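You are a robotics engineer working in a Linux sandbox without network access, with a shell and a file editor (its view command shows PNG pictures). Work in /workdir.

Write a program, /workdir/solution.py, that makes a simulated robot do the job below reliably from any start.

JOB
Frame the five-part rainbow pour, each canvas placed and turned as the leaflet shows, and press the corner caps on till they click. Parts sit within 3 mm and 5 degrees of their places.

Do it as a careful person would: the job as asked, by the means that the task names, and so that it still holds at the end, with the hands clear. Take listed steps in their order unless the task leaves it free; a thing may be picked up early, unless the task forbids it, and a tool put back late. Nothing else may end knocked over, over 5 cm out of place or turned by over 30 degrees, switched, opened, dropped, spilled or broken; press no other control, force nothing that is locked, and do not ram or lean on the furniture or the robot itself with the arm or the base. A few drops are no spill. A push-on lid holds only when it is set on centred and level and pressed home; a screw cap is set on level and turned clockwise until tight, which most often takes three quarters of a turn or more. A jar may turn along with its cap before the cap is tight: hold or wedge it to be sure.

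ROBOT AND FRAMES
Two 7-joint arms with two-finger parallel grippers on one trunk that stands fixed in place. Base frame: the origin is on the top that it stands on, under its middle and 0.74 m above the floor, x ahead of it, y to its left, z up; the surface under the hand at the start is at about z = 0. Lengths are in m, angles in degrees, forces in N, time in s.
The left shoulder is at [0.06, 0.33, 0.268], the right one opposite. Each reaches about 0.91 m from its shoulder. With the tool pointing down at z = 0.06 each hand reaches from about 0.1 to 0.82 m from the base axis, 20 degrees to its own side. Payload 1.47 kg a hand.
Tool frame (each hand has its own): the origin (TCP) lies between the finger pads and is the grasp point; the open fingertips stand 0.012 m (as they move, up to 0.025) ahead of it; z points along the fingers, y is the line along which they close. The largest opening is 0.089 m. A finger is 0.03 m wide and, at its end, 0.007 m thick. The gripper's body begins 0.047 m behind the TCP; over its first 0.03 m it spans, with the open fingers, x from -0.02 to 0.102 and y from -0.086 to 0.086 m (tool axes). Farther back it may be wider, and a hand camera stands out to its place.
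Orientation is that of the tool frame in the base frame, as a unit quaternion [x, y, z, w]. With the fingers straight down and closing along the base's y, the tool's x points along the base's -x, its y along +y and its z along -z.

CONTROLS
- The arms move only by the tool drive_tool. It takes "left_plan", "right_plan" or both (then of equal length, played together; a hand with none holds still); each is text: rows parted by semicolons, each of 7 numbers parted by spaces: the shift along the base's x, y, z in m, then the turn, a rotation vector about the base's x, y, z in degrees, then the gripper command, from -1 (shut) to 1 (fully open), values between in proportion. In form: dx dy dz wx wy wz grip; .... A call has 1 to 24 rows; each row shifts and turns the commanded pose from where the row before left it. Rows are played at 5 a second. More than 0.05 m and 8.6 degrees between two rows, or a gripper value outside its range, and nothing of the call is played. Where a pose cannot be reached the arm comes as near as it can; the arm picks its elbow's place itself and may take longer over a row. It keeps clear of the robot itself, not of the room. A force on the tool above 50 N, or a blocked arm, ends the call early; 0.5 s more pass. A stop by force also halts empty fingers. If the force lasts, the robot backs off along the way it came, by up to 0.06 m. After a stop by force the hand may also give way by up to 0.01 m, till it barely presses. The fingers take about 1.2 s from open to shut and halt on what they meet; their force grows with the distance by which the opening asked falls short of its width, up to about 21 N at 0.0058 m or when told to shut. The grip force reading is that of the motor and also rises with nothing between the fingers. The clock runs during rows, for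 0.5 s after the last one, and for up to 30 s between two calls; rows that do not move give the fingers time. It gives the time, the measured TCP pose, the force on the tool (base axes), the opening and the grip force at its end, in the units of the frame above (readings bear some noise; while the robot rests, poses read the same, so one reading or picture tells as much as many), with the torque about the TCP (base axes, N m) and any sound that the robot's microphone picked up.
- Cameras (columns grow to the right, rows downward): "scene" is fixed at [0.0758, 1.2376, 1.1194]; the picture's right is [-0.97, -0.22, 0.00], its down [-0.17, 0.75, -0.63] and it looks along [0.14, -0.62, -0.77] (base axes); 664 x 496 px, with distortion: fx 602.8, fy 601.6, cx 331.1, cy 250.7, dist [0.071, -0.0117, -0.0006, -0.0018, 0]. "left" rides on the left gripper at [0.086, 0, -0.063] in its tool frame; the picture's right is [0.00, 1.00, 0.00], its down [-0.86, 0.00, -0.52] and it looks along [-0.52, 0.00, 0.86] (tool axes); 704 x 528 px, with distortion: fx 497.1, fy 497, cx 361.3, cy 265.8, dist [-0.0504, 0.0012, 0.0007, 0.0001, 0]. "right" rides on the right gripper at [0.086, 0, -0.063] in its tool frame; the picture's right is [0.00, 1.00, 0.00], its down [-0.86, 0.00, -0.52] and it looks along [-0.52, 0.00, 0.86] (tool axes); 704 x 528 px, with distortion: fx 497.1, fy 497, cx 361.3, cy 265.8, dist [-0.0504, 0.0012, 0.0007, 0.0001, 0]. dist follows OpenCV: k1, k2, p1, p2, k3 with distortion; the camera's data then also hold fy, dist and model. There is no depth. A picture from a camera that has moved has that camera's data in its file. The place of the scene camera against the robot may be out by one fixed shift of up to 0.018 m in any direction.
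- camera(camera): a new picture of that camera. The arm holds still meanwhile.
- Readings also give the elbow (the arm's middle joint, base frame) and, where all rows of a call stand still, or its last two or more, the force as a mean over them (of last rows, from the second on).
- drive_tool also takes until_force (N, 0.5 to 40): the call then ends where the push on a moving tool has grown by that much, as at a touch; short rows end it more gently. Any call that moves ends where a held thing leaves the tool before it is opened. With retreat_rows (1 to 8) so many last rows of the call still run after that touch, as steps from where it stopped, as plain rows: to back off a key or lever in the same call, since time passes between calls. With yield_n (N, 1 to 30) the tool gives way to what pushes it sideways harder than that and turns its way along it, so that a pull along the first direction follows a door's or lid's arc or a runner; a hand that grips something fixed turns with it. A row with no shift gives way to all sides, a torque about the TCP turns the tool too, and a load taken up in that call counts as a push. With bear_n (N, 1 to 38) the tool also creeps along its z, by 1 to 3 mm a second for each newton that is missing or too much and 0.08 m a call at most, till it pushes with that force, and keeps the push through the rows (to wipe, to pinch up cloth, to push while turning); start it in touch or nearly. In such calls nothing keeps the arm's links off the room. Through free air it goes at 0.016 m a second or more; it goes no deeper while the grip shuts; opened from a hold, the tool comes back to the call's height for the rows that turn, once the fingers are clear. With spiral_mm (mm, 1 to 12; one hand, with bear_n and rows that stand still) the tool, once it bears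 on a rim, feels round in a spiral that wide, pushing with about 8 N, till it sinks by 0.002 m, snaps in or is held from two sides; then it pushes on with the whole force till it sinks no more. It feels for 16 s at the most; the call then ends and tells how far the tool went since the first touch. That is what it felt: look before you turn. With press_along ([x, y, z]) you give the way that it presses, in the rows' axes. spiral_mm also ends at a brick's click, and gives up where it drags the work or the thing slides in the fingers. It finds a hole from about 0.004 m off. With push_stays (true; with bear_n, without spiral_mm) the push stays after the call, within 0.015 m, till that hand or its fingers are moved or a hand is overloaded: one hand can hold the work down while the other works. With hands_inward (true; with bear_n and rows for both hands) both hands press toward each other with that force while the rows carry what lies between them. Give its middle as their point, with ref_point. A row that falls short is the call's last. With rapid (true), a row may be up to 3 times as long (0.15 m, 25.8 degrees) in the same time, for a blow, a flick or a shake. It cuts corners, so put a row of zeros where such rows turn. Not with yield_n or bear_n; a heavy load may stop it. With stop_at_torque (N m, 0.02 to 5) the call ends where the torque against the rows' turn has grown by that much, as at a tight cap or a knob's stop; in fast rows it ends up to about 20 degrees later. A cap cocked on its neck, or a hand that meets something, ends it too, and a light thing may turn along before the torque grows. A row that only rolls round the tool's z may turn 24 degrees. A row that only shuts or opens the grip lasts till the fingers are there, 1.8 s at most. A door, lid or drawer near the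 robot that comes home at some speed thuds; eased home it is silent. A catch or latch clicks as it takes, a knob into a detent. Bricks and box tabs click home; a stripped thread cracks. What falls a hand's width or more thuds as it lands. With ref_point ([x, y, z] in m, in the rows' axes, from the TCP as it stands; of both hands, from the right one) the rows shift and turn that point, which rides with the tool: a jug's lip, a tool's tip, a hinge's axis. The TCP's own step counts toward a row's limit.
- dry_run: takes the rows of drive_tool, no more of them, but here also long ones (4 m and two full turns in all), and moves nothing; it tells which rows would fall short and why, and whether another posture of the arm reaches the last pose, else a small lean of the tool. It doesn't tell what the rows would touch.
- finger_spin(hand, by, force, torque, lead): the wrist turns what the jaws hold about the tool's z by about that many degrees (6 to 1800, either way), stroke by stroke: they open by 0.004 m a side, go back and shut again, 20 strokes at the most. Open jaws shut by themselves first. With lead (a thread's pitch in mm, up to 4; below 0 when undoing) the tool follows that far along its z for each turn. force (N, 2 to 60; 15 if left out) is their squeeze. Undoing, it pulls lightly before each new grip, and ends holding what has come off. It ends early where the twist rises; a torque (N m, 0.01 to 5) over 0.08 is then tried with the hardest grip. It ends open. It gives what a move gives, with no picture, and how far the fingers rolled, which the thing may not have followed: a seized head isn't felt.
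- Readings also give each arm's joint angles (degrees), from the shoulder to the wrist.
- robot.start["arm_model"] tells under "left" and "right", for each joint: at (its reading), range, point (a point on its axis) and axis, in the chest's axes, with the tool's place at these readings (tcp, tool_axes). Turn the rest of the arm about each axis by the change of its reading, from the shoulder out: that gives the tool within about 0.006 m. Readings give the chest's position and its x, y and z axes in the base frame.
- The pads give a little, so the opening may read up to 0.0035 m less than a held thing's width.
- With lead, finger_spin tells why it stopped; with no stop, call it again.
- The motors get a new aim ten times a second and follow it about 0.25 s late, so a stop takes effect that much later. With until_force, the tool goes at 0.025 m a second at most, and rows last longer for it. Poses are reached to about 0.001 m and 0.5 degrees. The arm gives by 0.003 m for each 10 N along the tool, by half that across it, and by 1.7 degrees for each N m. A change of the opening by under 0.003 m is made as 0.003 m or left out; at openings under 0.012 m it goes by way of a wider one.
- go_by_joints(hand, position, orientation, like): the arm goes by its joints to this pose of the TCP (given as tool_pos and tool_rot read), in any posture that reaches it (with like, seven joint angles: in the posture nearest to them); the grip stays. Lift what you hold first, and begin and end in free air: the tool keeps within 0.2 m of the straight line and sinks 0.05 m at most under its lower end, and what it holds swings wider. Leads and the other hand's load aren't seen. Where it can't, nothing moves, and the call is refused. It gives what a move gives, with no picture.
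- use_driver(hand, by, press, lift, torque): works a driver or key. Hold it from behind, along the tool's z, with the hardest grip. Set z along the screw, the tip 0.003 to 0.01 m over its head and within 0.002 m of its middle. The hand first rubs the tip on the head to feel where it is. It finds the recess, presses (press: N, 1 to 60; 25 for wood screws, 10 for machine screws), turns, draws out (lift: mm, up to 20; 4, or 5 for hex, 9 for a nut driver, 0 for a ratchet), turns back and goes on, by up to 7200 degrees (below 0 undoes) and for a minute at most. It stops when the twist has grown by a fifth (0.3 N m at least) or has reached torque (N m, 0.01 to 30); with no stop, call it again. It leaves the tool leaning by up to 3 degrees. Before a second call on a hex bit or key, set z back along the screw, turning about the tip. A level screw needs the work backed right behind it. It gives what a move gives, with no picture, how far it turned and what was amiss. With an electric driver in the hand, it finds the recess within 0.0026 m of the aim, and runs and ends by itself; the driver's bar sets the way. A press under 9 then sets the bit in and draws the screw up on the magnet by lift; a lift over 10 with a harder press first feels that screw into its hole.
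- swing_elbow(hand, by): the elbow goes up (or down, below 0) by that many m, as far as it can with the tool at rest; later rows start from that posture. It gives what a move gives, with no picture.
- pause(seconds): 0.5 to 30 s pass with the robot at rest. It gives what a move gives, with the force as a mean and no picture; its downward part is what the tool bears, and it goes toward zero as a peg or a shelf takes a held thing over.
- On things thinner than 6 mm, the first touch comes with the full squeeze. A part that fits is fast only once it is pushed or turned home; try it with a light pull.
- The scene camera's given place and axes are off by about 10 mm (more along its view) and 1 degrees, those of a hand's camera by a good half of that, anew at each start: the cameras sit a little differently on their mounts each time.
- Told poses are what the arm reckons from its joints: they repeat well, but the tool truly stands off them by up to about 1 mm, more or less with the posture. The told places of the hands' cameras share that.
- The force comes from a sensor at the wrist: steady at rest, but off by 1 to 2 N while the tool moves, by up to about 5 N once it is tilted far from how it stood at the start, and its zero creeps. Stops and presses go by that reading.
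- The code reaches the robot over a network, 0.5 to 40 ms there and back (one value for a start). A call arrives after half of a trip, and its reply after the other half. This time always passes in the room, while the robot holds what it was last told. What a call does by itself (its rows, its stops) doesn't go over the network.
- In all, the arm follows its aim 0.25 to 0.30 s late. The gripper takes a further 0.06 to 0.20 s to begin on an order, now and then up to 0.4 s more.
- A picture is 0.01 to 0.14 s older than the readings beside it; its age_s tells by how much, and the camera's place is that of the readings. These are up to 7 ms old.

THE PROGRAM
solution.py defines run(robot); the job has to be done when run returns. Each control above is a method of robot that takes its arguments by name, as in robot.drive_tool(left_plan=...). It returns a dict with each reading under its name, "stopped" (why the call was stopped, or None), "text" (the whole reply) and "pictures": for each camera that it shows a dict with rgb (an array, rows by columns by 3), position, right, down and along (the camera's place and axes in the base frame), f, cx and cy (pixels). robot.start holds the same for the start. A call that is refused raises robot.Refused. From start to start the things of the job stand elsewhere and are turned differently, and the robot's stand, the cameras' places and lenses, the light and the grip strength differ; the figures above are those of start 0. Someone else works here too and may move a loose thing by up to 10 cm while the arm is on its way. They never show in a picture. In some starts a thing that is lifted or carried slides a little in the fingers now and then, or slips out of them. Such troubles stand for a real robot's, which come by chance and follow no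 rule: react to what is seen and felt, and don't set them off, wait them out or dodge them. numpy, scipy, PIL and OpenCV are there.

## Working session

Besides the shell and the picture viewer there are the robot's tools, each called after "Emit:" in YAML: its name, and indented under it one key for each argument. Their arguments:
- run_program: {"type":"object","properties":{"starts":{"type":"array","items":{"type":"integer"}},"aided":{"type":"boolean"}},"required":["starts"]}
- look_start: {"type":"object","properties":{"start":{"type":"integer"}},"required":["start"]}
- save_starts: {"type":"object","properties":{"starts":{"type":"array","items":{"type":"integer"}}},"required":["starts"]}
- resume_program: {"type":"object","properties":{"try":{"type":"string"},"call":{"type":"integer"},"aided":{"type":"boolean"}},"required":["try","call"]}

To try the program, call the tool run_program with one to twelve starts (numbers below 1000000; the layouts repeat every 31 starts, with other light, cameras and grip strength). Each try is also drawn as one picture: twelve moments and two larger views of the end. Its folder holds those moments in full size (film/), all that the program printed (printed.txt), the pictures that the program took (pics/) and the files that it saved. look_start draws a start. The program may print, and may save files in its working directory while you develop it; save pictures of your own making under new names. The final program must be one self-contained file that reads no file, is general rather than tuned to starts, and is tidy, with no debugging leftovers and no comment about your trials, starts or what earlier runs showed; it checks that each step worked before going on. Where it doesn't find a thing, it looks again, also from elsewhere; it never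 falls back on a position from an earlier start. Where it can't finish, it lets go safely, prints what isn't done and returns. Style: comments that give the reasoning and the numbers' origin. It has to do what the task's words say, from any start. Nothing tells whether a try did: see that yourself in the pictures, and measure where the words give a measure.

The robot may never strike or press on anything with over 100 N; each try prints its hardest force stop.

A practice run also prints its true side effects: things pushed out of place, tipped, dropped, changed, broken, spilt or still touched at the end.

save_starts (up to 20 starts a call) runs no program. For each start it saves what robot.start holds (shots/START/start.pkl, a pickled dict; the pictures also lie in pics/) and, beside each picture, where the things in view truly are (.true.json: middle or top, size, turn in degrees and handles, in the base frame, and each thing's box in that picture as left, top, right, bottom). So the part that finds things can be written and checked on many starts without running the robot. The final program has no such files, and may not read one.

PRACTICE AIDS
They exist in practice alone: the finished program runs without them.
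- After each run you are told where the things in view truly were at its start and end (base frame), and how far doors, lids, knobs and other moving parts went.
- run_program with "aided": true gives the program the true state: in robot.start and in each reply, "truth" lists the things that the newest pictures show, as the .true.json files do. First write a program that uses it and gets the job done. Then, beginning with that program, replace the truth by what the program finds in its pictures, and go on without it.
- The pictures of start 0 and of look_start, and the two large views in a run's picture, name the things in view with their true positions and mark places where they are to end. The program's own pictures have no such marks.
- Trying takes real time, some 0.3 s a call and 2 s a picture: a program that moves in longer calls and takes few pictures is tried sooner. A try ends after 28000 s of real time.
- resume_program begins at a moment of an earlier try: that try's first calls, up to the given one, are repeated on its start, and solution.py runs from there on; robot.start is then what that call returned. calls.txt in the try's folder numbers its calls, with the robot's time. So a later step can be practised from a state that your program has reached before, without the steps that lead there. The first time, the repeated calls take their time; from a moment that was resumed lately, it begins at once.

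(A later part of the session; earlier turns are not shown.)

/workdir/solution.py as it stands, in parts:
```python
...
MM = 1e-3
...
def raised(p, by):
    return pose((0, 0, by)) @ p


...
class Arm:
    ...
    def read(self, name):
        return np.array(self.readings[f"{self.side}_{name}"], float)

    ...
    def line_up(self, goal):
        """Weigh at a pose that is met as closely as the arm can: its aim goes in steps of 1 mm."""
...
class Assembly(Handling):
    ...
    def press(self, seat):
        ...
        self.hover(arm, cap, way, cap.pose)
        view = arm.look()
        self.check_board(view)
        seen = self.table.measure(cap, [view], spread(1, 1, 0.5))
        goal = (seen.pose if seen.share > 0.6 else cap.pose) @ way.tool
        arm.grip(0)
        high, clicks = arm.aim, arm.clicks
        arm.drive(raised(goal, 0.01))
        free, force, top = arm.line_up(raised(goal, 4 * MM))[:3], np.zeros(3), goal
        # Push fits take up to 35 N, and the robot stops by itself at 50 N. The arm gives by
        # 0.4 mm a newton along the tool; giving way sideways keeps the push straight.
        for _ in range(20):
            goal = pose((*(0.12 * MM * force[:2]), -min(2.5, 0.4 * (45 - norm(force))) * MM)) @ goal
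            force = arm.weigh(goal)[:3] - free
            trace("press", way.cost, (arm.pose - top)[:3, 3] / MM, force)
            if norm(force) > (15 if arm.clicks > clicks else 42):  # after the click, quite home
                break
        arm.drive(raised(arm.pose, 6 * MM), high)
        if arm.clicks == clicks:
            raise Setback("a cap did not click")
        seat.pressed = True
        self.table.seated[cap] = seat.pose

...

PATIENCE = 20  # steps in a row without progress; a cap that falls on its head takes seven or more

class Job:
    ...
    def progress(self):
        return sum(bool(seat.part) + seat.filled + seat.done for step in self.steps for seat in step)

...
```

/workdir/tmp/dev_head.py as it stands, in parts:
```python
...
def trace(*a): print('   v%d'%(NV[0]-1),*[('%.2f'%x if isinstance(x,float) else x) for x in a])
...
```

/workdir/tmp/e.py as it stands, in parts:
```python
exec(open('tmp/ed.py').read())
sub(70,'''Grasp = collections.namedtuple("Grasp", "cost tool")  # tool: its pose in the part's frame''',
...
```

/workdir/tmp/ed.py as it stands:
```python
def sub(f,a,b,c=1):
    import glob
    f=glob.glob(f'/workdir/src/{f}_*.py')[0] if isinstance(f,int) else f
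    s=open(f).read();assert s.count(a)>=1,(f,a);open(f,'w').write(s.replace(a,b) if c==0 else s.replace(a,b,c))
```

```bash
cd /workdir && cat src/70_handling.py; cat tmp/dev_head.py tmp/e_job.py tmp/e_drop.py
```

```text
# ---------------------------------------------------------------- picking up and carrying

# How each kind is held: the width between the pads; the opening to come down and to let go with,
# which fits the 16 mm between a canvas and a rail; the opening to hold with; the height of the
# tips over the part's foot; the headings; the most lean; and places along the part with what each
# one costs. A rail that is held off its middle, or with a corner of the pads, is apt to swing.
# A canvas gives, and springs back slowly. It gets half the full squeeze; with less, the jaws hunt.
Grip = collections.namedtuple("Grip", "width loose tight tips headings lean offsets")
GRIPS = {
    "canvas": Grip(0.040, 0.057, 0.036, 0.003, (90, -90), 36, {0: 0, 0.02: 0.5}),
    "long rail": Grip(0.018, 0.022, 0, 0.007, (0, 180), 12, {0: 0, 0.02: 1.5, 0.04: 8}),
    "short rail": Grip(0.018, 0.022, 0, 0.007, (0, 180), 24, {0: 0, 0.025: 0.4, 0.05: 1.2}),
    "cap": Grip(0.016, 0.026, 0, 0.003, range(0, 360, 30), 45, {0: 0}),
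}
LIGHT_HOLD = 0.047  # holds a canvas with 2 N; squeezed any more, it clamps its block
# Close to the robot or the leaflet, or to get into a gap, the tool leans about the line along which
# it closes. Close to other parts, its tips stay higher. Both cost something.
LEANS = {0: 0, 12: 0.9, 24: 2.5, 30: 3.5, 36: 4.5, 45: 7}
SHALLOW = {0: 0, 5 * MM: 8, 7 * MM: 16}
# tool: its pose in the part's frame. shut: the tips bear on the part instead of holding it.
Grasp = collections.namedtuple("Grasp", "cost tool shut", defaults=[False])


def both_ways(costs):
    return [(s * value, cost) for value, cost in costs.items() for s in ((1, -1) if value else (1,))]


def on_corner(lean, opening):
    """A leaning tool's pose, from the low corner of its tips; without a lean, from their middle."""
    return (pose(turn=rot(1, lean * DEG) @ FINGERS_DOWN)
            @ pose((0.015 * np.sign(lean), 0, -fingertip(opening))))


def grasps(part):
    """The ways to hold a part, the cheapest first."""
    grip, found = GRIPS[part.kind], []
    headings = range(0, 360, 90) if part.kind == "cap" and not part.round else grip.headings
    leans = {lean: cost * 36 / min(grip.lean, 36) for lean, cost in LEANS.items() if lean <= grip.lean}
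    ways = list(itertools.product(headings, both_ways(grip.offsets), both_ways(leans)))
    if part.kind == "cap":  # one that lies against something is taken with the pads' edges
        ways += [(heading, (offset, 3 if part.round or heading in headings else 7), (0, 0))
                 for heading in range(0, 360, 10) for offset in span(0.011, 2)]
    for (heading, (offset, a), (lean, b)), (shallow, c) in itertools.product(ways, SHALLOW.items()):
        corner = np.sign(lean) * 0.015 * (1 - abs(lean) / 45)  # from the middle of their touch
        found.append(Grasp(a + b + c, flat(0, 0, heading * DEG, grip.tips + shallow)
                           @ flat(offset + corner, 0) @ on_corner(lean, grip.width)))
    return sorted(found, key=first)


def top_grasps(canvas):
    """Between its neighbours in the frame, the fingers only get at the top of a canvas."""
    return [Grasp(cost, raised(tool, 6 * MM)) for cost, tool, _ in grasps(canvas) if cost < 8]


def grip_on(part):
    grip = GRIPS[part.kind]
    return grip._replace(loose=0.025) if part.quarters else grip


def turning(part, sense):
    """Grasps for turning a tipped part about its x, and the pose to let it go in: on its edge, past
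    its tipping point at 42 to 48 degrees, and turned as far as the fingers stay over the table.

    A rail is held by its top. A cap is held with one corner of the tips, which start out leaning
    the other way.
    """
    upright = on_corner(0, GRIPS[part.kind].width)
    if part.kind == "cap":
        turn, lean = 62 * DEG, pose(part.shape.centre, rot(0, -sense * 45 * DEG))
        ways = [Grasp(0, lean @ flat(0, -sense * 0.01, heading * DEG, -4.5 * MM) @ upright)
                for heading in (90, -90)]
    else:
        turn = 52 * DEG
        ways = [Grasp(cost, flat(offset, 0, heading * DEG, 0.012) @ upright) for heading in (0, 180)
                for offset, cost in both_ways({0: 0, 0.02: 3})]
    return ways, pose(part.shape.half[1] * np.sin(turn) * UP, rot(0, sense * turn))


def presses(part):
    """The ways to set the shut tips on a part. Pushed on its rim, a cap cocks and jams; so flat
    tips cover its whole top, and leaning ones bear on its middle with their low edge."""
    ways = [(0.3 * abs(shift) / 0.005, 0, shift) for shift in span(0.005, 3)]
    ways += [(3 + cost, lean, 0) for lean, cost in both_ways(LEANS) if 0 < abs(lean) < 45]
    return sorted((Grasp(cost, flat(0, 0, heading, 2 * part.shape.half[2]) @ flat(shift, 0)
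                         @ on_corner(lean, 0), True)
                   for cost, lean, shift in ways for heading in HEADINGS), key=first)


class Handling:
    """Takes parts from where they lie to where they are wanted."""

    def __init__(self, table):
        self.table, self.arms = table, table.arms
        self.costs = {}  # of strokes, kept while nothing moves
        self.latest, self.failed = None, []  # strokes as (arm, tool pose)

    def begin_step(self):
        self.costs, self.latest = {}, None

    def note_setback(self):
        """A stroke that failed costs more from now on, so that others get their turn. If there
        was none to be made, the postures that were shunned get another chance."""
        if self.latest:
            self.failed.append(self.latest)
        else:
            for arm in self.arms:
                arm.refused.clear()

    def hand_gap(self, part, grasp, place):
        """How far the hand, as it comes down on a part at a place, keeps off all other parts."""
        tool, opening = place @ grasp.tool, 0 if grasp.shut else grip_on(part).loose
        points = [carry(p.pose, p.shape.skin) for p in self.table.known([part])
                  if norm(p.pose[:2, 3] - tool[:2, 3]) < p.shape.half.max() + 0.15]
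        points, hand = carry(inv(tool), np.vstack(points + [UP])), LINK_BALLS[-1]
        gaps = [box_gap(points, c, half) for c, half, _ in fingers(opening).boxes]
        return min(np.min(gaps), (norm(points[:, None] - hand[:, :3]) - hand[:, 3]).min())

    def stroke(self, arm, part, grasp, place):
        """Posture and cost for an arm to hold a part so at a place; None if it cannot."""
        planner = arm.planner(grip_on(part).loose, part.shape, inv(grasp.tool), other_rests=AWAY)
        return planner.stroke(place @ grasp.tool)

    def cost(self, arm, part, grasp, place):
        tool = place @ grasp.tool
        key = (arm.side, part.kind, part.quarters, *np.round(tool, 3).ravel())
        if key not in self.costs:
            among = part.pose if part in self.table.seated else place  # the frame moves as one
            fits = arm.distance(tool[:3, 3]) < 0.87 and self.hand_gap(part, grasp, among) > 1.5 * MM
            stroke = fits and self.stroke(arm, part, grasp, place)
            stretch = arm.distance(place[:3, 3]) - 0.5  # stretched, it is soft
            fails = sum(by is arm and np.all(norm(between(tried, tool)) < (0.015, 0.15))
                        for by, tried in self.failed)
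            self.costs[key] = stroke[1] + 3 * max(stretch, 0) + fails ** 2 / 2 if stroke else np.inf
        return self.costs[key]

    def best_move(self, part, *stations, ways=None):
        """The cheapest (cost, arm, grasp, places) that serves one of each station's places."""
        best = (np.inf, None, None, None)
        for grasp, arm in itertools.product(ways or grasps(part), self.arms):
            cost, places = grasp.cost, []
            for station in stations:
                if cost >= best[0] - 0.3:
                    break
                costs = [self.cost(arm, part, grasp, place) for place in station]
                cost, places = cost + min(costs), places + [station[np.argmin(costs)]]
            else:
                best = min(best, (cost, arm, grasp, places), key=first)
        return best

    def hover(self, arm, part, grasp, place):
        stroke = self.stroke(arm, part, grasp, place)
        if stroke is None:
            raise Setback(f"the {arm.side} arm cannot get at the {part.name}")
        self.latest = arm, place @ grasp.tool
        small = arm.part and part.kind == "cap"  # on the frame, it could roll into a gap
        arm.travel(stroke[0], over(place @ grasp.tool), self.table.over_board if small else None)

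    def remeasure(self, part, view):
        """Measure a lying part anew; if it is not where it was, it counts as lost."""
        if not self.table.refit(part, view):
            self.table.lose(part)
            raise Setback(f"the {part.name} is no longer where it was")

    def close_on(self, arm, part, grasp, opening):
        goal = part.pose @ grasp.tool
        arm.drive(raised(goal, 0.025))
        if arm.feel(goal, 6):
            self.table.lose(self.table.board if part in self.table.seated else part)
            raise Setback(f"the fingers met something on their way down to the {part.name}")
        arm.grip(opening)

    def pick(self, arm, part, grasp):
        grip = grip_on(part)
        if part.kind == "long rail":  # from over its middle, the camera sees neither end
            ends = carry(part.pose, grid((-PIN_X, PIN_X), 0, 0.01))
            end = ends[np.argmin(np.abs(arm.distance(ends) - HANDY))]
            heading = yaw_of(part.pose @ grasp.tool)
            view = self.table.look_at(end + grid(span(0.012, 2), span(0.012, 2), 0), 0.17, [arm],
                                      heading + DEG * span(40, 5))
            if view:
                self.remeasure(part, view)
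        if arm.opening > grip.loose:
            arm.grip(grip.loose)
        self.hover(arm, part, grasp, part.pose)
        arm.grip(grip.loose)
        self.remeasure(part, arm.look())
        if part.kind == "canvas" and self.table.in_frame(part):
            self.close_on(arm, part, grasp, LIGHT_HOLD)
            arm.drive(raised(arm.aim, 0.02), step=0.003)
            part.pose = raised(part.pose, 0.02)
            arm.grip(grip.tight)
        else:
            self.close_on(arm, part, grasp, grip.tight)
        if not arm.holds or abs(arm.width - grip.width) > 4.5 * MM:
            self.table.lose(part)
            raise Setback(f"the fingers did not close on the {part.name}")
        # The jaws centre the part and turn it square; along them it stays where it lay.
        shift, turn = between(inv(grasp.tool), inv(arm.pose) @ part.pose)
        arm.part, arm.hold = part, inv(grasp.tool)
        arm.hold = pose(arm.hold[:3, 3] + shift * (1, 0, 1), rot(1, turn[1]) @ arm.hold[:3, :3])
        self.table.lose(part)
        arm.withdraw()

    def free_place(self, part, holders):
        """The nearest free place where each (arm, grasps) holds the part with ease and with room."""
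        near = (part.last_seen if part.pose is None else part.pose)[:3, 3]
        spots = grid(np.arange(0.15, 0.7, 0.025), span(0.7, 57), 0)
        reach = np.array([arm.distance(spots) for arm, _ in holders])
        spots = spots[np.argsort(0.15 * norm(spots - near) + np.abs(reach - HANDY).max(0))]
        places = (flat(x, y, yaw) for x, y, _ in spots for yaw in np.arange(8) * 45 * DEG)
        best = np.inf, None
        for count, place in enumerate(p for p in places if self.table.has_room(part, p)):
            cost = sum(min(120 * max(0.045 - self.hand_gap(part, grasp, place), 0)
                           + self.cost(arm, part, grasp, place) for grasp in ways)
                       for arm, ways in holders)
            best = min(best, (cost, place), key=first)
            if best[0] < 0.02 * count or count > 1500:  # the longer it takes, the less choosy
                break
        if best[1] is None:
            raise Setback(f"there is no free place for the {part.name}")
        return best[1]

    def lay_down(self, arm, place, aside=0.0):
        part = arm.part
        self.hover(arm, part, Grasp(0, inv(arm.hold)), place)
        self.check_hold(arm, arm.look())
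        arm.drive(raised(place, 0.02) @ inv(arm.hold))
        arm.feel(raised(place, -1.5 * MM) @ inv(arm.hold), 3)
        self.let_go(arm, level(arm.pose @ arm.hold), aside)

    def let_go(self, arm, place, aside=0.0):
        """Open and withdraw. From a part on its edge, the fingers go off the way its top falls."""
        part, arm.part = arm.part, None
        self.table.put(part, place)
        arm.grip(grip_on(part).loose)
        if aside:
            way = 0.3 * UP - unit(arm.aim[:3, 2] * (1, 1, 0))
            arm.drive(pose(aside * way) @ arm.aim, step=0.003)
        arm.withdraw()

    def turn_up(self, part):
        """Tip a fallen part by a quarter turn toward upright. Then it has to be examined anew."""
        places = [part.pose @ flat(0, 0, heading) for heading in (HEADINGS if part.round else [0])]
        offers = []
        for sense in {2: (-1, 1), 3: (1,)}.get(part.quarters, (-1,)):
            ways, on_edge = turning(part, sense)
            offers.append((*self.best_move(part, places, ways=ways), on_edge))
        _, arm, grasp, places, on_edge = min(offers, key=first)
        if arm is None:  # too hemmed in for that
            return self.shift(part, [way for way in ways if way.cost == 0])
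        part.pose = places[0]
        place = self.free_place(part, [(arm, [Grasp(0, on_edge @ grasp.tool)])])
        trace("== turn", part.name, part.quarters, arm.side, place[:2, 3])
        self.pick(arm, part, grasp)
        self.lay_down(arm, place @ on_edge, aside=0 if part.kind == "cap" else 0.02)
        return self.table.lose(part)

    def shift(self, part, ways, taker=None):
        """Lay a part down in the open, where it can be taken anew in one of these ways."""
        on_block = part.kind == "canvas" and self.table.in_frame(part)
        _, arm, grasp, _ = self.best_move(part, [part.pose], ways=on_block and top_grasps(part))
        if arm is None and on_block:
            raise Setback(f"no arm gets the {part.name} off its block")
        if arm is None:
            return self.drag(part)
        place = self.free_place(part, [(arm, [grasp]), (taker or arm, ways)])
        trace("== relay", part.name, arm.side, (taker or arm).side, place[:2, 3], grasp.cost)
        self.pick(arm, part, grasp)
        return self.lay_down(arm, place)

    def drag(self, part):
        """Draw a part that no grasp gets at away from its neighbours, the shut tips on its top."""
        ways = [Grasp(cost + 2000 * norm(aside), pose(aside) @ tool, True)
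                for cost, tool, _ in presses(part) for aside in grid(span(0.003, 3), span(0.003, 3), 0)]
        for shift in self.table.ways_out(part):
            _, arm, way, _ = self.best_move(part, [part.pose], [pose(shift) @ part.pose],
                                            ways=sorted(ways, key=first))
            if arm:
                break
        else:
            self.table.lose(part)  # a new look may show it otherwise
            raise Setback(f"no arm gets at the {part.name}")
        trace("== drag", part.name, arm.side, shift / MM, way.cost)
        arm.grip(0)
        self.hover(arm, part, way, part.pose)
        goal = part.pose @ way.tool
        self.table.lose(part)
        self.failed.append(self.latest)  # should the part stay here, another way is tried
        arm.drive(raised(goal, 0.012))
        if arm.feel(raised(goal, -4 * MM), 3):
            arm.play([pose(shift) @ arm.aim], 0.004, bear_n=5, press_along=[0, 0, -1])
            arm.aim = arm.pose
        arm.withdraw()

    def check_hold(self, arm, view):
        """Measure how the part sits in the fingers, and tell whether it is seen there at all.

        It can only slide and swing between the pads, and most likely it has done neither. They
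        hold it square and centred; where it does not look so, it is the camera that is off.
        """
        pads, part = pose((0, 0, 0.018)), arm.part
        shape = canvas_shape(arm.width) if part.kind == "canvas" else part.shape
        things = [(shape, inv(pads) @ arm.hold)]
        measure = functools.partial(fit, [view], things,
                                    mount_leeway=spread(0.6, yaw=0.35 * (part.kind != "cap")))
        result = measure(view.tool @ pads, spread(0.7, 0, 0.5, 0.1, 0.25, 0.08))
        trace("hold", result.share, np.concatenate(between(pads, inv(view.tool) @ result.pose)) / spread(1, 1, 1, 1, 1, 1))
        if result.share < 0.85:
            slid = max((measure(view.tool @ raised(pads, down * MM), spread(3, 0, 2, 0.1, 4, 0.08))
                        for down in (-4, 0, 4, 8, 12)), key=lambda other: other.share)
            trace("slid", slid.share, np.concatenate(between(pads, inv(view.tool) @ slid.pose)) / spread(1, 1, 1, 1, 1, 1))
            if slid.share > result.share + 0.15:
                result = slid
        if result.share < SURE[part.kind] - 0.08:  # the fingers shade some of its edges
            return False
        arm.hold, arm.mount = inv(view.tool) @ result.pose @ things[0][1], arm.mount @ result.mount
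        return True

    def check_board(self, view):
        """Measure the board with all that sits on it, and then alone: the parts have some play."""
        table, board = self.table, self.table.board
        result = table.measure(board, [view], spread(2, 2, 0.5, yaw=0.4), level(board.pose))
        trace("board", result.share, np.concatenate(between(board.pose, result.pose))[[0, 1, 2, 5]] / (MM, MM, MM, DEG))
        if result.share < 0.6:  # it may have been pushed
            pushed = table.measure(board, [view], spread(7, 7, 0.5, yaw=2), level(board.pose))
            trace("pushed", pushed.share)
            result = pushed if pushed.share > 0.72 else result
        if result.share < 0.45:
            table.lose(board)
            raise Setback("the board is no longer where it was")
        alone = fit([view], [(board.shape, ALONE)], result.pose, spread(0.8, 0.8, 0.3, yaw=0.15),
                    table.hiders([view], [board]))
        trace("alone", alone.share, np.concatenate(between(result.pose, alone.pose))[[0, 1, 2, 5]] / (MM, MM, MM, DEG), alone.pose[:3, 3] / MM, yaw_of(alone.pose) / DEG)
        table.put(board, alone.pose if alone.share > 0.6 else result.pose)

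# ======== DEV
import pickle, time
np.set_printoptions(precision=2, suppress=True, linewidth=200)
TRUTH={};NV=[0];JOB=[]
def allparts(t): return [t.board,t.tape]+t.parts
def dump(j):
    P=allparts(j.table);ix=lambda p:None if p is None else P.index(p)
    return dict(parts=[(p.pose,p.last_seen,p.quarters) for p in P],seated={ix(p):o for p,o in j.table.seated.items()},top=j.table.top,room=dict(j.room.__dict__),surveyed=j.surveyed,
      arms=[dict(mount=a.mount,calibrated=a.calibrated,aim=a.aim,opening=a.opening,hold=a.hold,part=ix(a.part),refused=list(a.refused)) for a in j.arms],seats=[(ix(s.part),s.pressed,s.checked) for st in j.steps for s in st])
def restore(j,d):
    P=allparts(j.table);ob=lambda i:None if i is None else P[i]
    for p,(a,b,*q) in zip(P,d['parts']):
        p.pose,p.last_seen=a,b
        if q and q[0]: p.tip(q[0])
    j.table.seated={P[i]:o for i,o in d['seated'].items()};j.table.top=d['top'];j.room.__dict__.update(d['room']);j.room.set_leaflet(j.room.leaflet);j.room.widen([p.pose[:3,3] for p in j.table.parts if p.pose is not None] or [UP]);'open' in d['room'] and j.room.widen(d['top']);j.surveyed=d['surveyed']
    for a,x in zip(j.arms,d['arms']): a.__dict__.update(x);a.part=ob(x['part'])
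    for s,(i,pr,*c) in zip([s for st in j.steps for s in st],d['seats']): s.part,s.pressed,s.checked=ob(i),pr,bool(c and c[0])
def tname(t): return t['name'].replace(' mini','').replace('frame ','').replace('corner ','').replace('backboard','board').replace('masking ','')
class Spy:
    def __init__(s,r): s.r=r;s.start=r.start;s.Refused=r.Refused;s.last=r.start;s.n=0
    def __getattr__(s,k):
        def f(**a):
            try: r=getattr(s.r,k)(**a)
            except s.Refused as e: print('   REFUSED',k,np.round(a.get('position',0),3),np.round(a.get('like',0)),'from',s.last[a.get('hand','left')+'_joint angles'],str(e)[:200]);raise
            s.n+=1
            if k=='camera':
                pickle.dump((r,dict(s.last,state=dump(JOB[0]) if JOB else None,call=s.n)),open(f'v{NV[0]}.pkl','wb'));NV[0]+=1
                for t in r.get('truth') or []: TRUTH[tname(t),tuple(t['centre'])]=t
            else:
                s.last=r;h=a.get('hand') or ('left' if 'left_plan' in a else 'right')
                open('moves.txt','a').write(' '.join(map(str,(s.n,r['clock'],k[:5],h[0],r[h+'_tool_pos'],'w',r[h+'_grip_width'],'g',r[h+'_grip_force'],'F',r[h+'_force'],r.get('heard') or '',(r['stopped'] or '')[:70])))+'\n')
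            return r
        return f
def setup(robot):
    robot=Spy(robot);room=Room();rd=dict(robot.start);arms=[Arm(robot,s,room,rd) for s in('left','right')];arms[0].other,arms[1].other=arms[::-1]
    room.widen([a.pose[:3,3] for a in arms]);return robot,room,arms,Table(arms,room)
def report(table):
    o=[]
    for p in [table.board]+table.parts:
        c=[t for (n,_),t in TRUTH.items() if n==p.name]
        if p.pose is None: o.append(p.name+' MISSING')
        elif c:
            e=min(norm(p.pose[:2,3]-t['centre'][:2]) for t in c);o.append('%.1f'%(e/MM) if e<.003 else '%s OFF %.0f'%(p.name,e/MM))
    print('errors',' '.join(o))
def trace(*a): print('   v%d'%(NV[0]-1),*[('%.2f'%x if isinstance(x,float) else x) for x in a])
def begin(robot):
    robot,room,arms,table=setup(robot)
    for a in arms: a.drive(raised(a.aim,max(0.34-a.aim[2,3],0)))
    table.search([table.board])
    for a in arms:
        table.calibrate(a);d=inv(MOUNT)@a.mount;print(d[:3,3]/MM,between(np.eye(4),d)[1]/DEG,table.board.pose[:2,3]/MM,yaw_of(table.board.pose)/DEG)
    table.search(table.parts,reuse=True);print('views',NV[0],'clock',robot.last['clock']);report(table)
    if abs(wrap(yaw_of(table.board.pose)-yaw_of(room.leaflet)))>np.pi/2: table.put(table.board,table.board.pose@flat(0,0,np.pi))
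    return robot,room,arms,table
def extra(l): return [x for x in l['text'].split('\n') if not x.startswith(('left_','right_','chest','clock')) and 'allow' not in x]
_run=run;_init=Job.__init__;_adv=Job.advance;STATES={}
def init(j,robot):
    import glob
    _init(j,robot);JOB[:]=[j]
    if robot.start['clock']>1:  # resumed: newest state that was saved at this clock and pose
        for f in sorted(glob.glob('/workdir/runs/*/states.pkl'))[::-1]:
            c=[d for (t,l,r),d in pickle.load(open(f,'rb')).items() if abs(t-robot.start['clock'])<15 and norm(np.array(l+r)-(robot.start['left_tool_pos']+robot.start['right_tool_pos']))<.002]
            if c: restore(j,c[-1]);print('resumed from',f);break
        else: raise SystemExit('no state')
def adv(j):
    l=j.arms[0].readings;STATES[l['clock'],tuple(l['left_tool_pos']),tuple(l['right_tool_pos'])]=dump(j);pickle.dump(STATES,open('states.pkl','wb'))
    trace('advance call',j.arms[0].robot.n,'t',l['clock'])
    try: return _adv(j)
    except (Setback,j.arms[0].robot.Refused): raise
    except Exception:
        import traceback,sys;traceback.print_exc(file=sys.stdout);raise
Job.__init__=init;Job.advance=adv
def run(robot):
    import io,sys,traceback
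    out=sys.stdout;sys.stdout=open('log.txt','w',buffering=1);t=time.process_time()
    if 'left_tool_pos' not in robot.start: robot.start=robot.pause(seconds=.5)
    try: _run(Spy(robot))
    except Exception: traceback.print_exc(file=sys.stdout)
    sys.stdout=out;L=[l for l in open('log.txt').read().split('\n') if l and not l.startswith(('   v','   REF','A view'))];print('\n'.join(l[:110] for l in L[-6:]),'cpu %.0f'%(time.process_time()-t))
SPOTS=[(-.167,.057,0,.034),(.169,0,0,.034),(-.165,-.056,45,.045),(0.01,-.058,45,.045),(.166,.056,45,.06),(.034,.01,45,.05)]
def run(robot):
    import sys,traceback
    out=sys.stdout;sys.stdout=open('log.txt','w',buffering=1)
    if 'left_tool_pos' not in robot.start: robot.start=robot.pause(seconds=.5)
    j=Job(Spy(robot));T,H=j.table,j.hands
    def loose(): return [p for p in T.parts if p not in T.seated]
    for x,y,lean,z in SPOTS:
        try:
            H.begin_step();P=T.board.pose@flat(x,y,0,z)
            caps=[p for p in loose() if p.kind=='cap' and p.pose is not None];ms=[(H.best_move(p,[p.pose],[P@flat(0,0,h)@pose(turn=rot(0,lean*DEG)) for h in HEADINGS],ways=grasps(p)[:12]),p) for p in caps]
            (c,arm,g,pl),p=min(ms,key=lambda m:m[0][0]);H.pick(arm,p,g);H.hover(arm,p,g,pl[1]);arm.drive(pl[1]@inv(arm.hold));H.let_go(arm,P);T.lose(p)
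        except Exception: traceback.print_exc(file=sys.stdout)
        for k in range(16):
            if not any(a.part for a in j.arms) and all(p.pose is not None and p.kind=='cap' and not T.over_board(p.pose[None,:3,3])[0] for p in loose()): break
            try: j.advance()
            except Exception as e: print('Setback:',e);H.note_setback()
        print('SPOT',x,y,lean,'steps',k);print('SPOT',x,y,lean,'steps',k,file=out)
        if k==15: break
    sys.stdout=out
```

```bash
cd /workdir && python3 - <<'E'
exec(open('tmp/ed.py').read())
sub(80,"PATIENCE = 20  # steps in a row without progress; a cap that falls on its head takes seven or more",
"# Steps in a row without progress. Getting a cap out of a corner of the frame takes about 15, and\n# setting it upright up to 7 more.\nPATIENCE = 45")
sub(80,"        free, force, top = arm.line_up(raised(goal, 4 * MM))[:3], np.zeros(3), goal\n","        free, force = arm.line_up(raised(goal, 4 * MM))[:3], np.zeros(3)\n")
sub(80,'trace("press", way.cost, (arm.pose - top)[:3, 3] / MM, force)','trace("press", way.cost, (arm.pose - cap.pose @ way.tool)[:3, 3] / MM, force)')
E
cat > mk.sh <<'E'
#!/bin/sh
# mk.sh            -> final solution.py (trace lines stripped); mk.sh tmp/x.py -> dev build
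cd /workdir
if [ -n "$1" ]; then cat src/*.py tmp/dev_head.py "$@" > solution.py; else cat src/*.py | grep -v '^ *trace(' > solution.py; fi
python3 -m py_compile solution.py
E
./mk.sh && grep -n 'trace\|print' solution.py
```

```text
1312:                print("A viewpoint is left out:", setback)
2277:                print("While clearing the hands:", setback)
2279:        print("Not done: " + ", ".join(left) if left else "The frame is finished.")
2289:            print("Setback:", setback)
```

Emit:
run_program:
  starts: [100,101,102,103]

```text
start 100: the program ran to its end; ended at 686 s after 480 calls; force stops 0; side effects: none; picture: runs/056_start100/film.png
truly, at the start (base frame, m): frame backboard middle [0.357, 0.209, 0.02], turned -135.0 degrees; red mini canvas middle [0.23, 0.351, 0.008], turned -23.0 degrees; yellow mini canvas middle [0.609, 0.416, 0.008], turned 76.0 degrees; green mini canvas middle [0.357, -0.14, 0.008], turned -89.0 degrees; blue mini canvas middle [0.719, 0.52, 0.008], turned -154.0 degrees; purple mini canvas middle [0.76, 0.324, 0.008], turned -142.0 degrees; long frame rail middle [0.497, 0.1, 0.01], turned -140.0 degrees; short frame rail middle [0.444, 0.45, 0.01], turned 141.0 degrees; long frame rail middle [0.592, 0.096, 0.01], turned 43.0 degrees; short frame rail middle [0.146, 0.004, 0.01], turned -42.0 degrees; corner cap middle [0.097, -0.202, 0.008], turned 139.0 degrees; corner cap middle [0.115, 0.196, 0.008], turned -114.0 degrees; corner cap middle [0.227, -0.073, 0.008], turned 131.0 degrees; corner cap middle [0.044, 0.12, 0.008], turned -114.0 degrees; frame leaflet middle [0.676, -0.031, 0.133], turned -134.0 degrees
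truly, at the end (base frame, m): frame backboard middle [0.357, 0.208, 0.02], turned -135.0 degrees; red mini canvas middle [0.453, 0.304, 0.019], turned -135.0 degrees; yellow mini canvas middle [0.405, 0.257, 0.019], turned -135.0 degrees; green mini canvas middle [0.357, 0.209, 0.019], turned -135.0 degrees; blue mini canvas middle [0.309, 0.161, 0.019], turned -135.0 degrees; purple mini canvas middle [0.261, 0.113, 0.019], turned -135.0 degrees; long frame rail middle [0.411, 0.155, 0.021], turned 45.0 degrees; short frame rail middle [0.489, 0.34, 0.021], turned -45.0 degrees; long frame rail middle [0.304, 0.262, 0.021], turned -135.0 degrees; short frame rail middle [0.225, 0.076, 0.021], turned -45.0 degrees; corner cap middle [0.435, 0.393, 0.039], turned 112.0 degrees; corner cap middle [0.279, 0.024, 0.039], turned -26.0 degrees; corner cap middle [0.542, 0.287, 0.039], turned 68.0 degrees; corner cap middle [0.172, 0.13, 0.039], turned -117.0 degrees; masking tape middle [0.255, -0.481, 0.013], turned -115.0 degrees; box of nitrile gloves middle [-0.071, -0.806, 0.033], turned -115.0 degrees
Setback: the fingers met something on their way down to the green canvas
Setback: left arm: stopped (left hand): the held thing left the tool; the commanded pose is now the measured one
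The frame is finished.

start 101: the program ran to its end; ended at 627 s after 462 calls; force stops 0; side effects: none; picture: runs/056_start101/film.png
truly, at the start (base frame, m): frame backboard middle [0.305, 0.2, 0.02], turned -90.0 degrees; red mini canvas middle [0.526, -0.191, 0.008], turned -167.0 degrees; yellow mini canvas middle [0.165, 0.43, 0.008], turned -177.0 degrees; green mini canvas middle [0.331, -0.108, 0.008], turned -114.0 degrees; purple mini canvas middle [0.391, 0.477, 0.008], turned 102.0 degrees; long frame rail middle [0.421, 0.208, 0.01], turned 89.0 degrees; short frame rail middle [0.523, 0.517, 0.01], turned -81.0 degrees; long frame rail middle [0.474, 0.211, 0.01], turned -90.0 degrees; short frame rail middle [0.347, -0.028, 0.01], turned -6.0 degrees; corner cap middle [0.241, -0.223, 0.008], turned -97.0 degrees; corner cap middle [0.432, -0.202, 0.008], turned 164.0 degrees; corner cap middle [0.142, -0.158, 0.008], turned -50.0 degrees; corner cap middle [0.475, -0.024, 0.008], turned -11.0 degrees; frame leaflet middle [0.656, 0.149, 0.133], turned -90.0 degrees
truly, at the end (base frame, m): frame backboard middle [0.305, 0.2, 0.02], turned -90.0 degrees; red mini canvas middle [0.305, 0.336, 0.019], turned -90.0 degrees; yellow mini canvas middle [0.305, 0.268, 0.019], turned -90.0 degrees; green mini canvas middle [0.305, 0.2, 0.019], turned -90.0 degrees; blue mini canvas middle [0.306, 0.132, 0.019], turned -90.0 degrees; purple mini canvas middle [0.306, 0.064, 0.019], turned -90.0 degrees; long frame rail middle [0.23, 0.2, 0.021], turned -90.0 degrees; short frame rail middle [0.306, 0.014, 0.021], turned -180.0 degrees; long frame rail middle [0.381, 0.201, 0.021], turned 90.0 degrees; short frame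 rail middle [0.306, 0.387, 0.021], turned 0.0 degrees; corner cap middle [0.23, 0.386, 0.039], turned -157.0 degrees; corner cap middle [0.38, 0.014, 0.039], turned -151.0 degrees; corner cap middle [0.23, 0.014, 0.039], turned -5.0 degrees; corner cap middle [0.38, 0.386, 0.039], turned -141.0 degrees
Setback: the fingers met something on their way down to the purple canvas
The frame is finished.

start 102: the program ran to its end; ended at 616 s after 454 calls; force stops 0; side effects: none; picture: runs/056_start102/film.png
truly, at the start (base frame, m): frame backboard middle [0.316, 0.103, 0.02], turned -88.0 degrees; red mini canvas middle [0.258, -0.317, 0.008], turned 112.0 degrees; yellow mini canvas middle [0.522, 0.454, 0.008], turned 84.0 degrees; green mini canvas middle [0.444, -0.358, 0.008], turned -17.0 degrees; blue mini canvas middle [0.306, 0.627, 0.008], turned 23.0 degrees; purple mini canvas middle [0.348, 0.385, 0.008], turned 156.0 degrees; long frame rail middle [0.438, 0.106, 0.01], turned -90.0 degrees; short frame rail middle [0.44, 0.541, 0.01], turned 2.0 degrees; long frame rail middle [0.135, 0.104, 0.01], turned -93.0 degrees; short frame rail middle [0.332, -0.127, 0.01], turned 5.0 degrees; corner cap middle [0.481, -0.247, 0.008], turned -41.0 degrees; corner cap middle [0.127, -0.123, 0.008], turned -18.0 degrees; corner cap middle [0.414, -0.226, 0.008], turned -114.0 degrees; corner cap middle [0.27, -0.19, 0.008], turned 59.0 degrees; frame leaflet middle [0.627, 0.08, 0.133], turned -110.0 degrees; masking tape middle [0.72, -0.46, 0.013], turned -70.0 degrees
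truly, at the end (base frame, m): frame backboard middle [0.316, 0.103, 0.02], turned -88.0 degrees; red mini canvas middle [0.311, 0.239, 0.019], turned -88.0 degrees; yellow mini canvas middle [0.314, 0.171, 0.019], turned -88.0 degrees; green mini canvas middle [0.317, 0.104, 0.019], turned -88.0 degrees; blue mini canvas middle [0.319, 0.036, 0.019], turned -88.0 degrees; purple mini canvas middle [0.322, -0.032, 0.019], turned -88.0 degrees; long frame rail middle [0.391, 0.106, 0.021], turned -88.0 degrees; short frame rail middle [0.324, -0.083, 0.021], turned 2.0 degrees; long frame rail middle [0.24, 0.1, 0.021], turned 92.0 degrees; short frame rail middle [0.308, 0.289, 0.021], turned -178.0 degrees; corner cap middle [0.398, -0.08, 0.039], turned -87.0 degrees; corner cap middle [0.234, 0.286, 0.039], turned -11.0 degrees; corner cap middle [0.248, -0.085, 0.039], turned 4.0 degrees; corner cap middle [0.384, 0.292, 0.039], turned 139.0 degrees
The frame is finished.

start 103: the program ran to its end; ended at 628 s after 474 calls; force stops 0; side effects: none; picture: runs/056_start103/film.png
truly, at the start (base frame, m): frame backboard middle [0.259, 0.311, 0.02], turned -73.0 degrees; red mini canvas middle [0.272, -0.008, 0.008], turned 166.0 degrees; yellow mini canvas middle [0.244, 0.626, 0.008], turned 158.0 degrees; green mini canvas middle [0.415, -0.053, 0.008], turned 157.0 degrees; blue mini canvas middle [0.363, 0.646, 0.008], turned -7.0 degrees; purple mini canvas middle [0.462, 0.645, 0.008], turned -155.0 degrees; long frame rail middle [0.44, 0.323, 0.01], turned -87.0 degrees; long frame rail middle [0.526, 0.317, 0.01], turned -86.0 degrees; short frame rail middle [0.282, -0.229, 0.01], turned -176.0 degrees; corner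 cap middle [0.178, -0.11, 0.008], turned -51.0 degrees; corner cap middle [0.335, -0.062, 0.008], turned 169.0 degrees; corner cap middle [0.141, -0.072, 0.008], turned 64.0 degrees; corner cap middle [0.494, 0.019, 0.008], turned -87.0 degrees; frame leaflet middle [0.685, 0.219, 0.133], turned -91.0 degrees; masking tape middle [0.72, -0.26, 0.013], turned -70.0 degrees
truly, at the end (base frame, m): frame backboard middle [0.303, 0.292, 0.02], turned -73.0 degrees; red mini canvas middle [0.264, 0.422, 0.019], turned -73.0 degrees; yellow mini canvas middle [0.283, 0.357, 0.019], turned -73.0 degrees; green mini canvas middle [0.304, 0.292, 0.019], turned -73.0 degrees; blue mini canvas middle [0.323, 0.227, 0.019], turned -73.0 degrees; purple mini canvas middle [0.343, 0.162, 0.019], turned -73.0 degrees; long frame rail middle [0.376, 0.313, 0.021], turned -73.0 degrees; short frame rail middle [0.357, 0.113, 0.021], turned -163.0 degrees; long frame rail middle [0.231, 0.27, 0.021], turned 107.0 degrees; short frame rail middle [0.25, 0.47, 0.021], turned -163.0 degrees; corner cap middle [0.321, 0.492, 0.039], turned -13.0 degrees; corner cap middle [0.429, 0.135, 0.039], turned 127.0 degrees; corner cap middle [0.178, 0.448, 0.039], turned 127.0 degrees; corner cap middle [0.285, 0.092, 0.039], turned 104.0 degrees
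Setback: the fingers did not close on the yellow canvas
The frame is finished.
```

View /workdir/runs/056_start103/film.png

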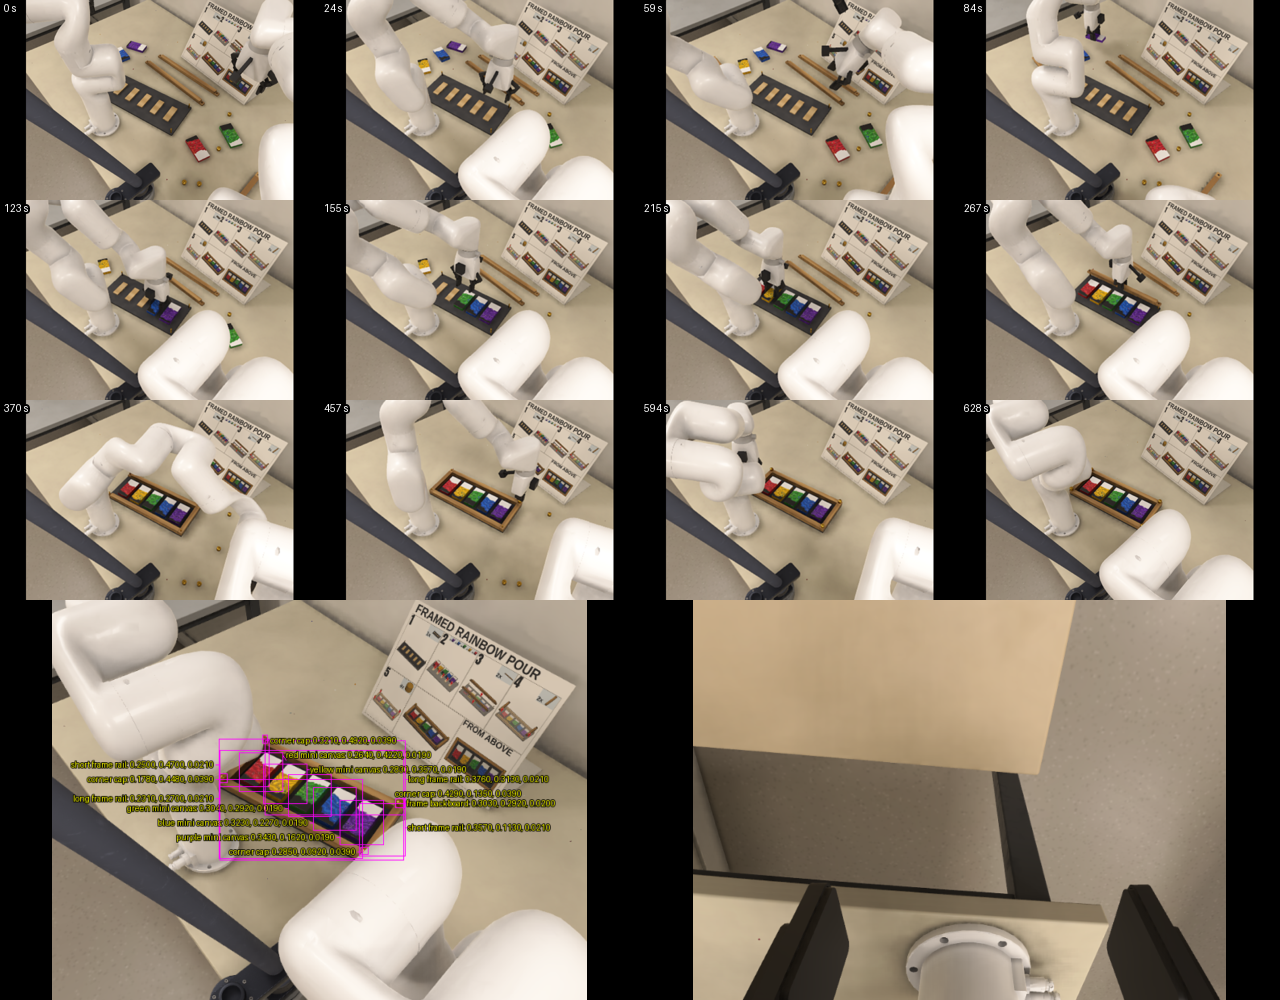

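```bash
cd /workdir && cp solution.py tmp/solution_056.py; ls runs/056_start103 runs/056_start103/film
```

```text
runs/056_start103:
calls.txt
film
film.png
pics
printed.txt
solution.py

runs/056_start103/film:
00_0s.png
01_24s.png
02_59s.png
03_84s.png
04_123s.png
05_155s.png
06_215s.png
07_267s.png
08_370s.png
09_457s.png
10_594s.png
11_628s.png
```

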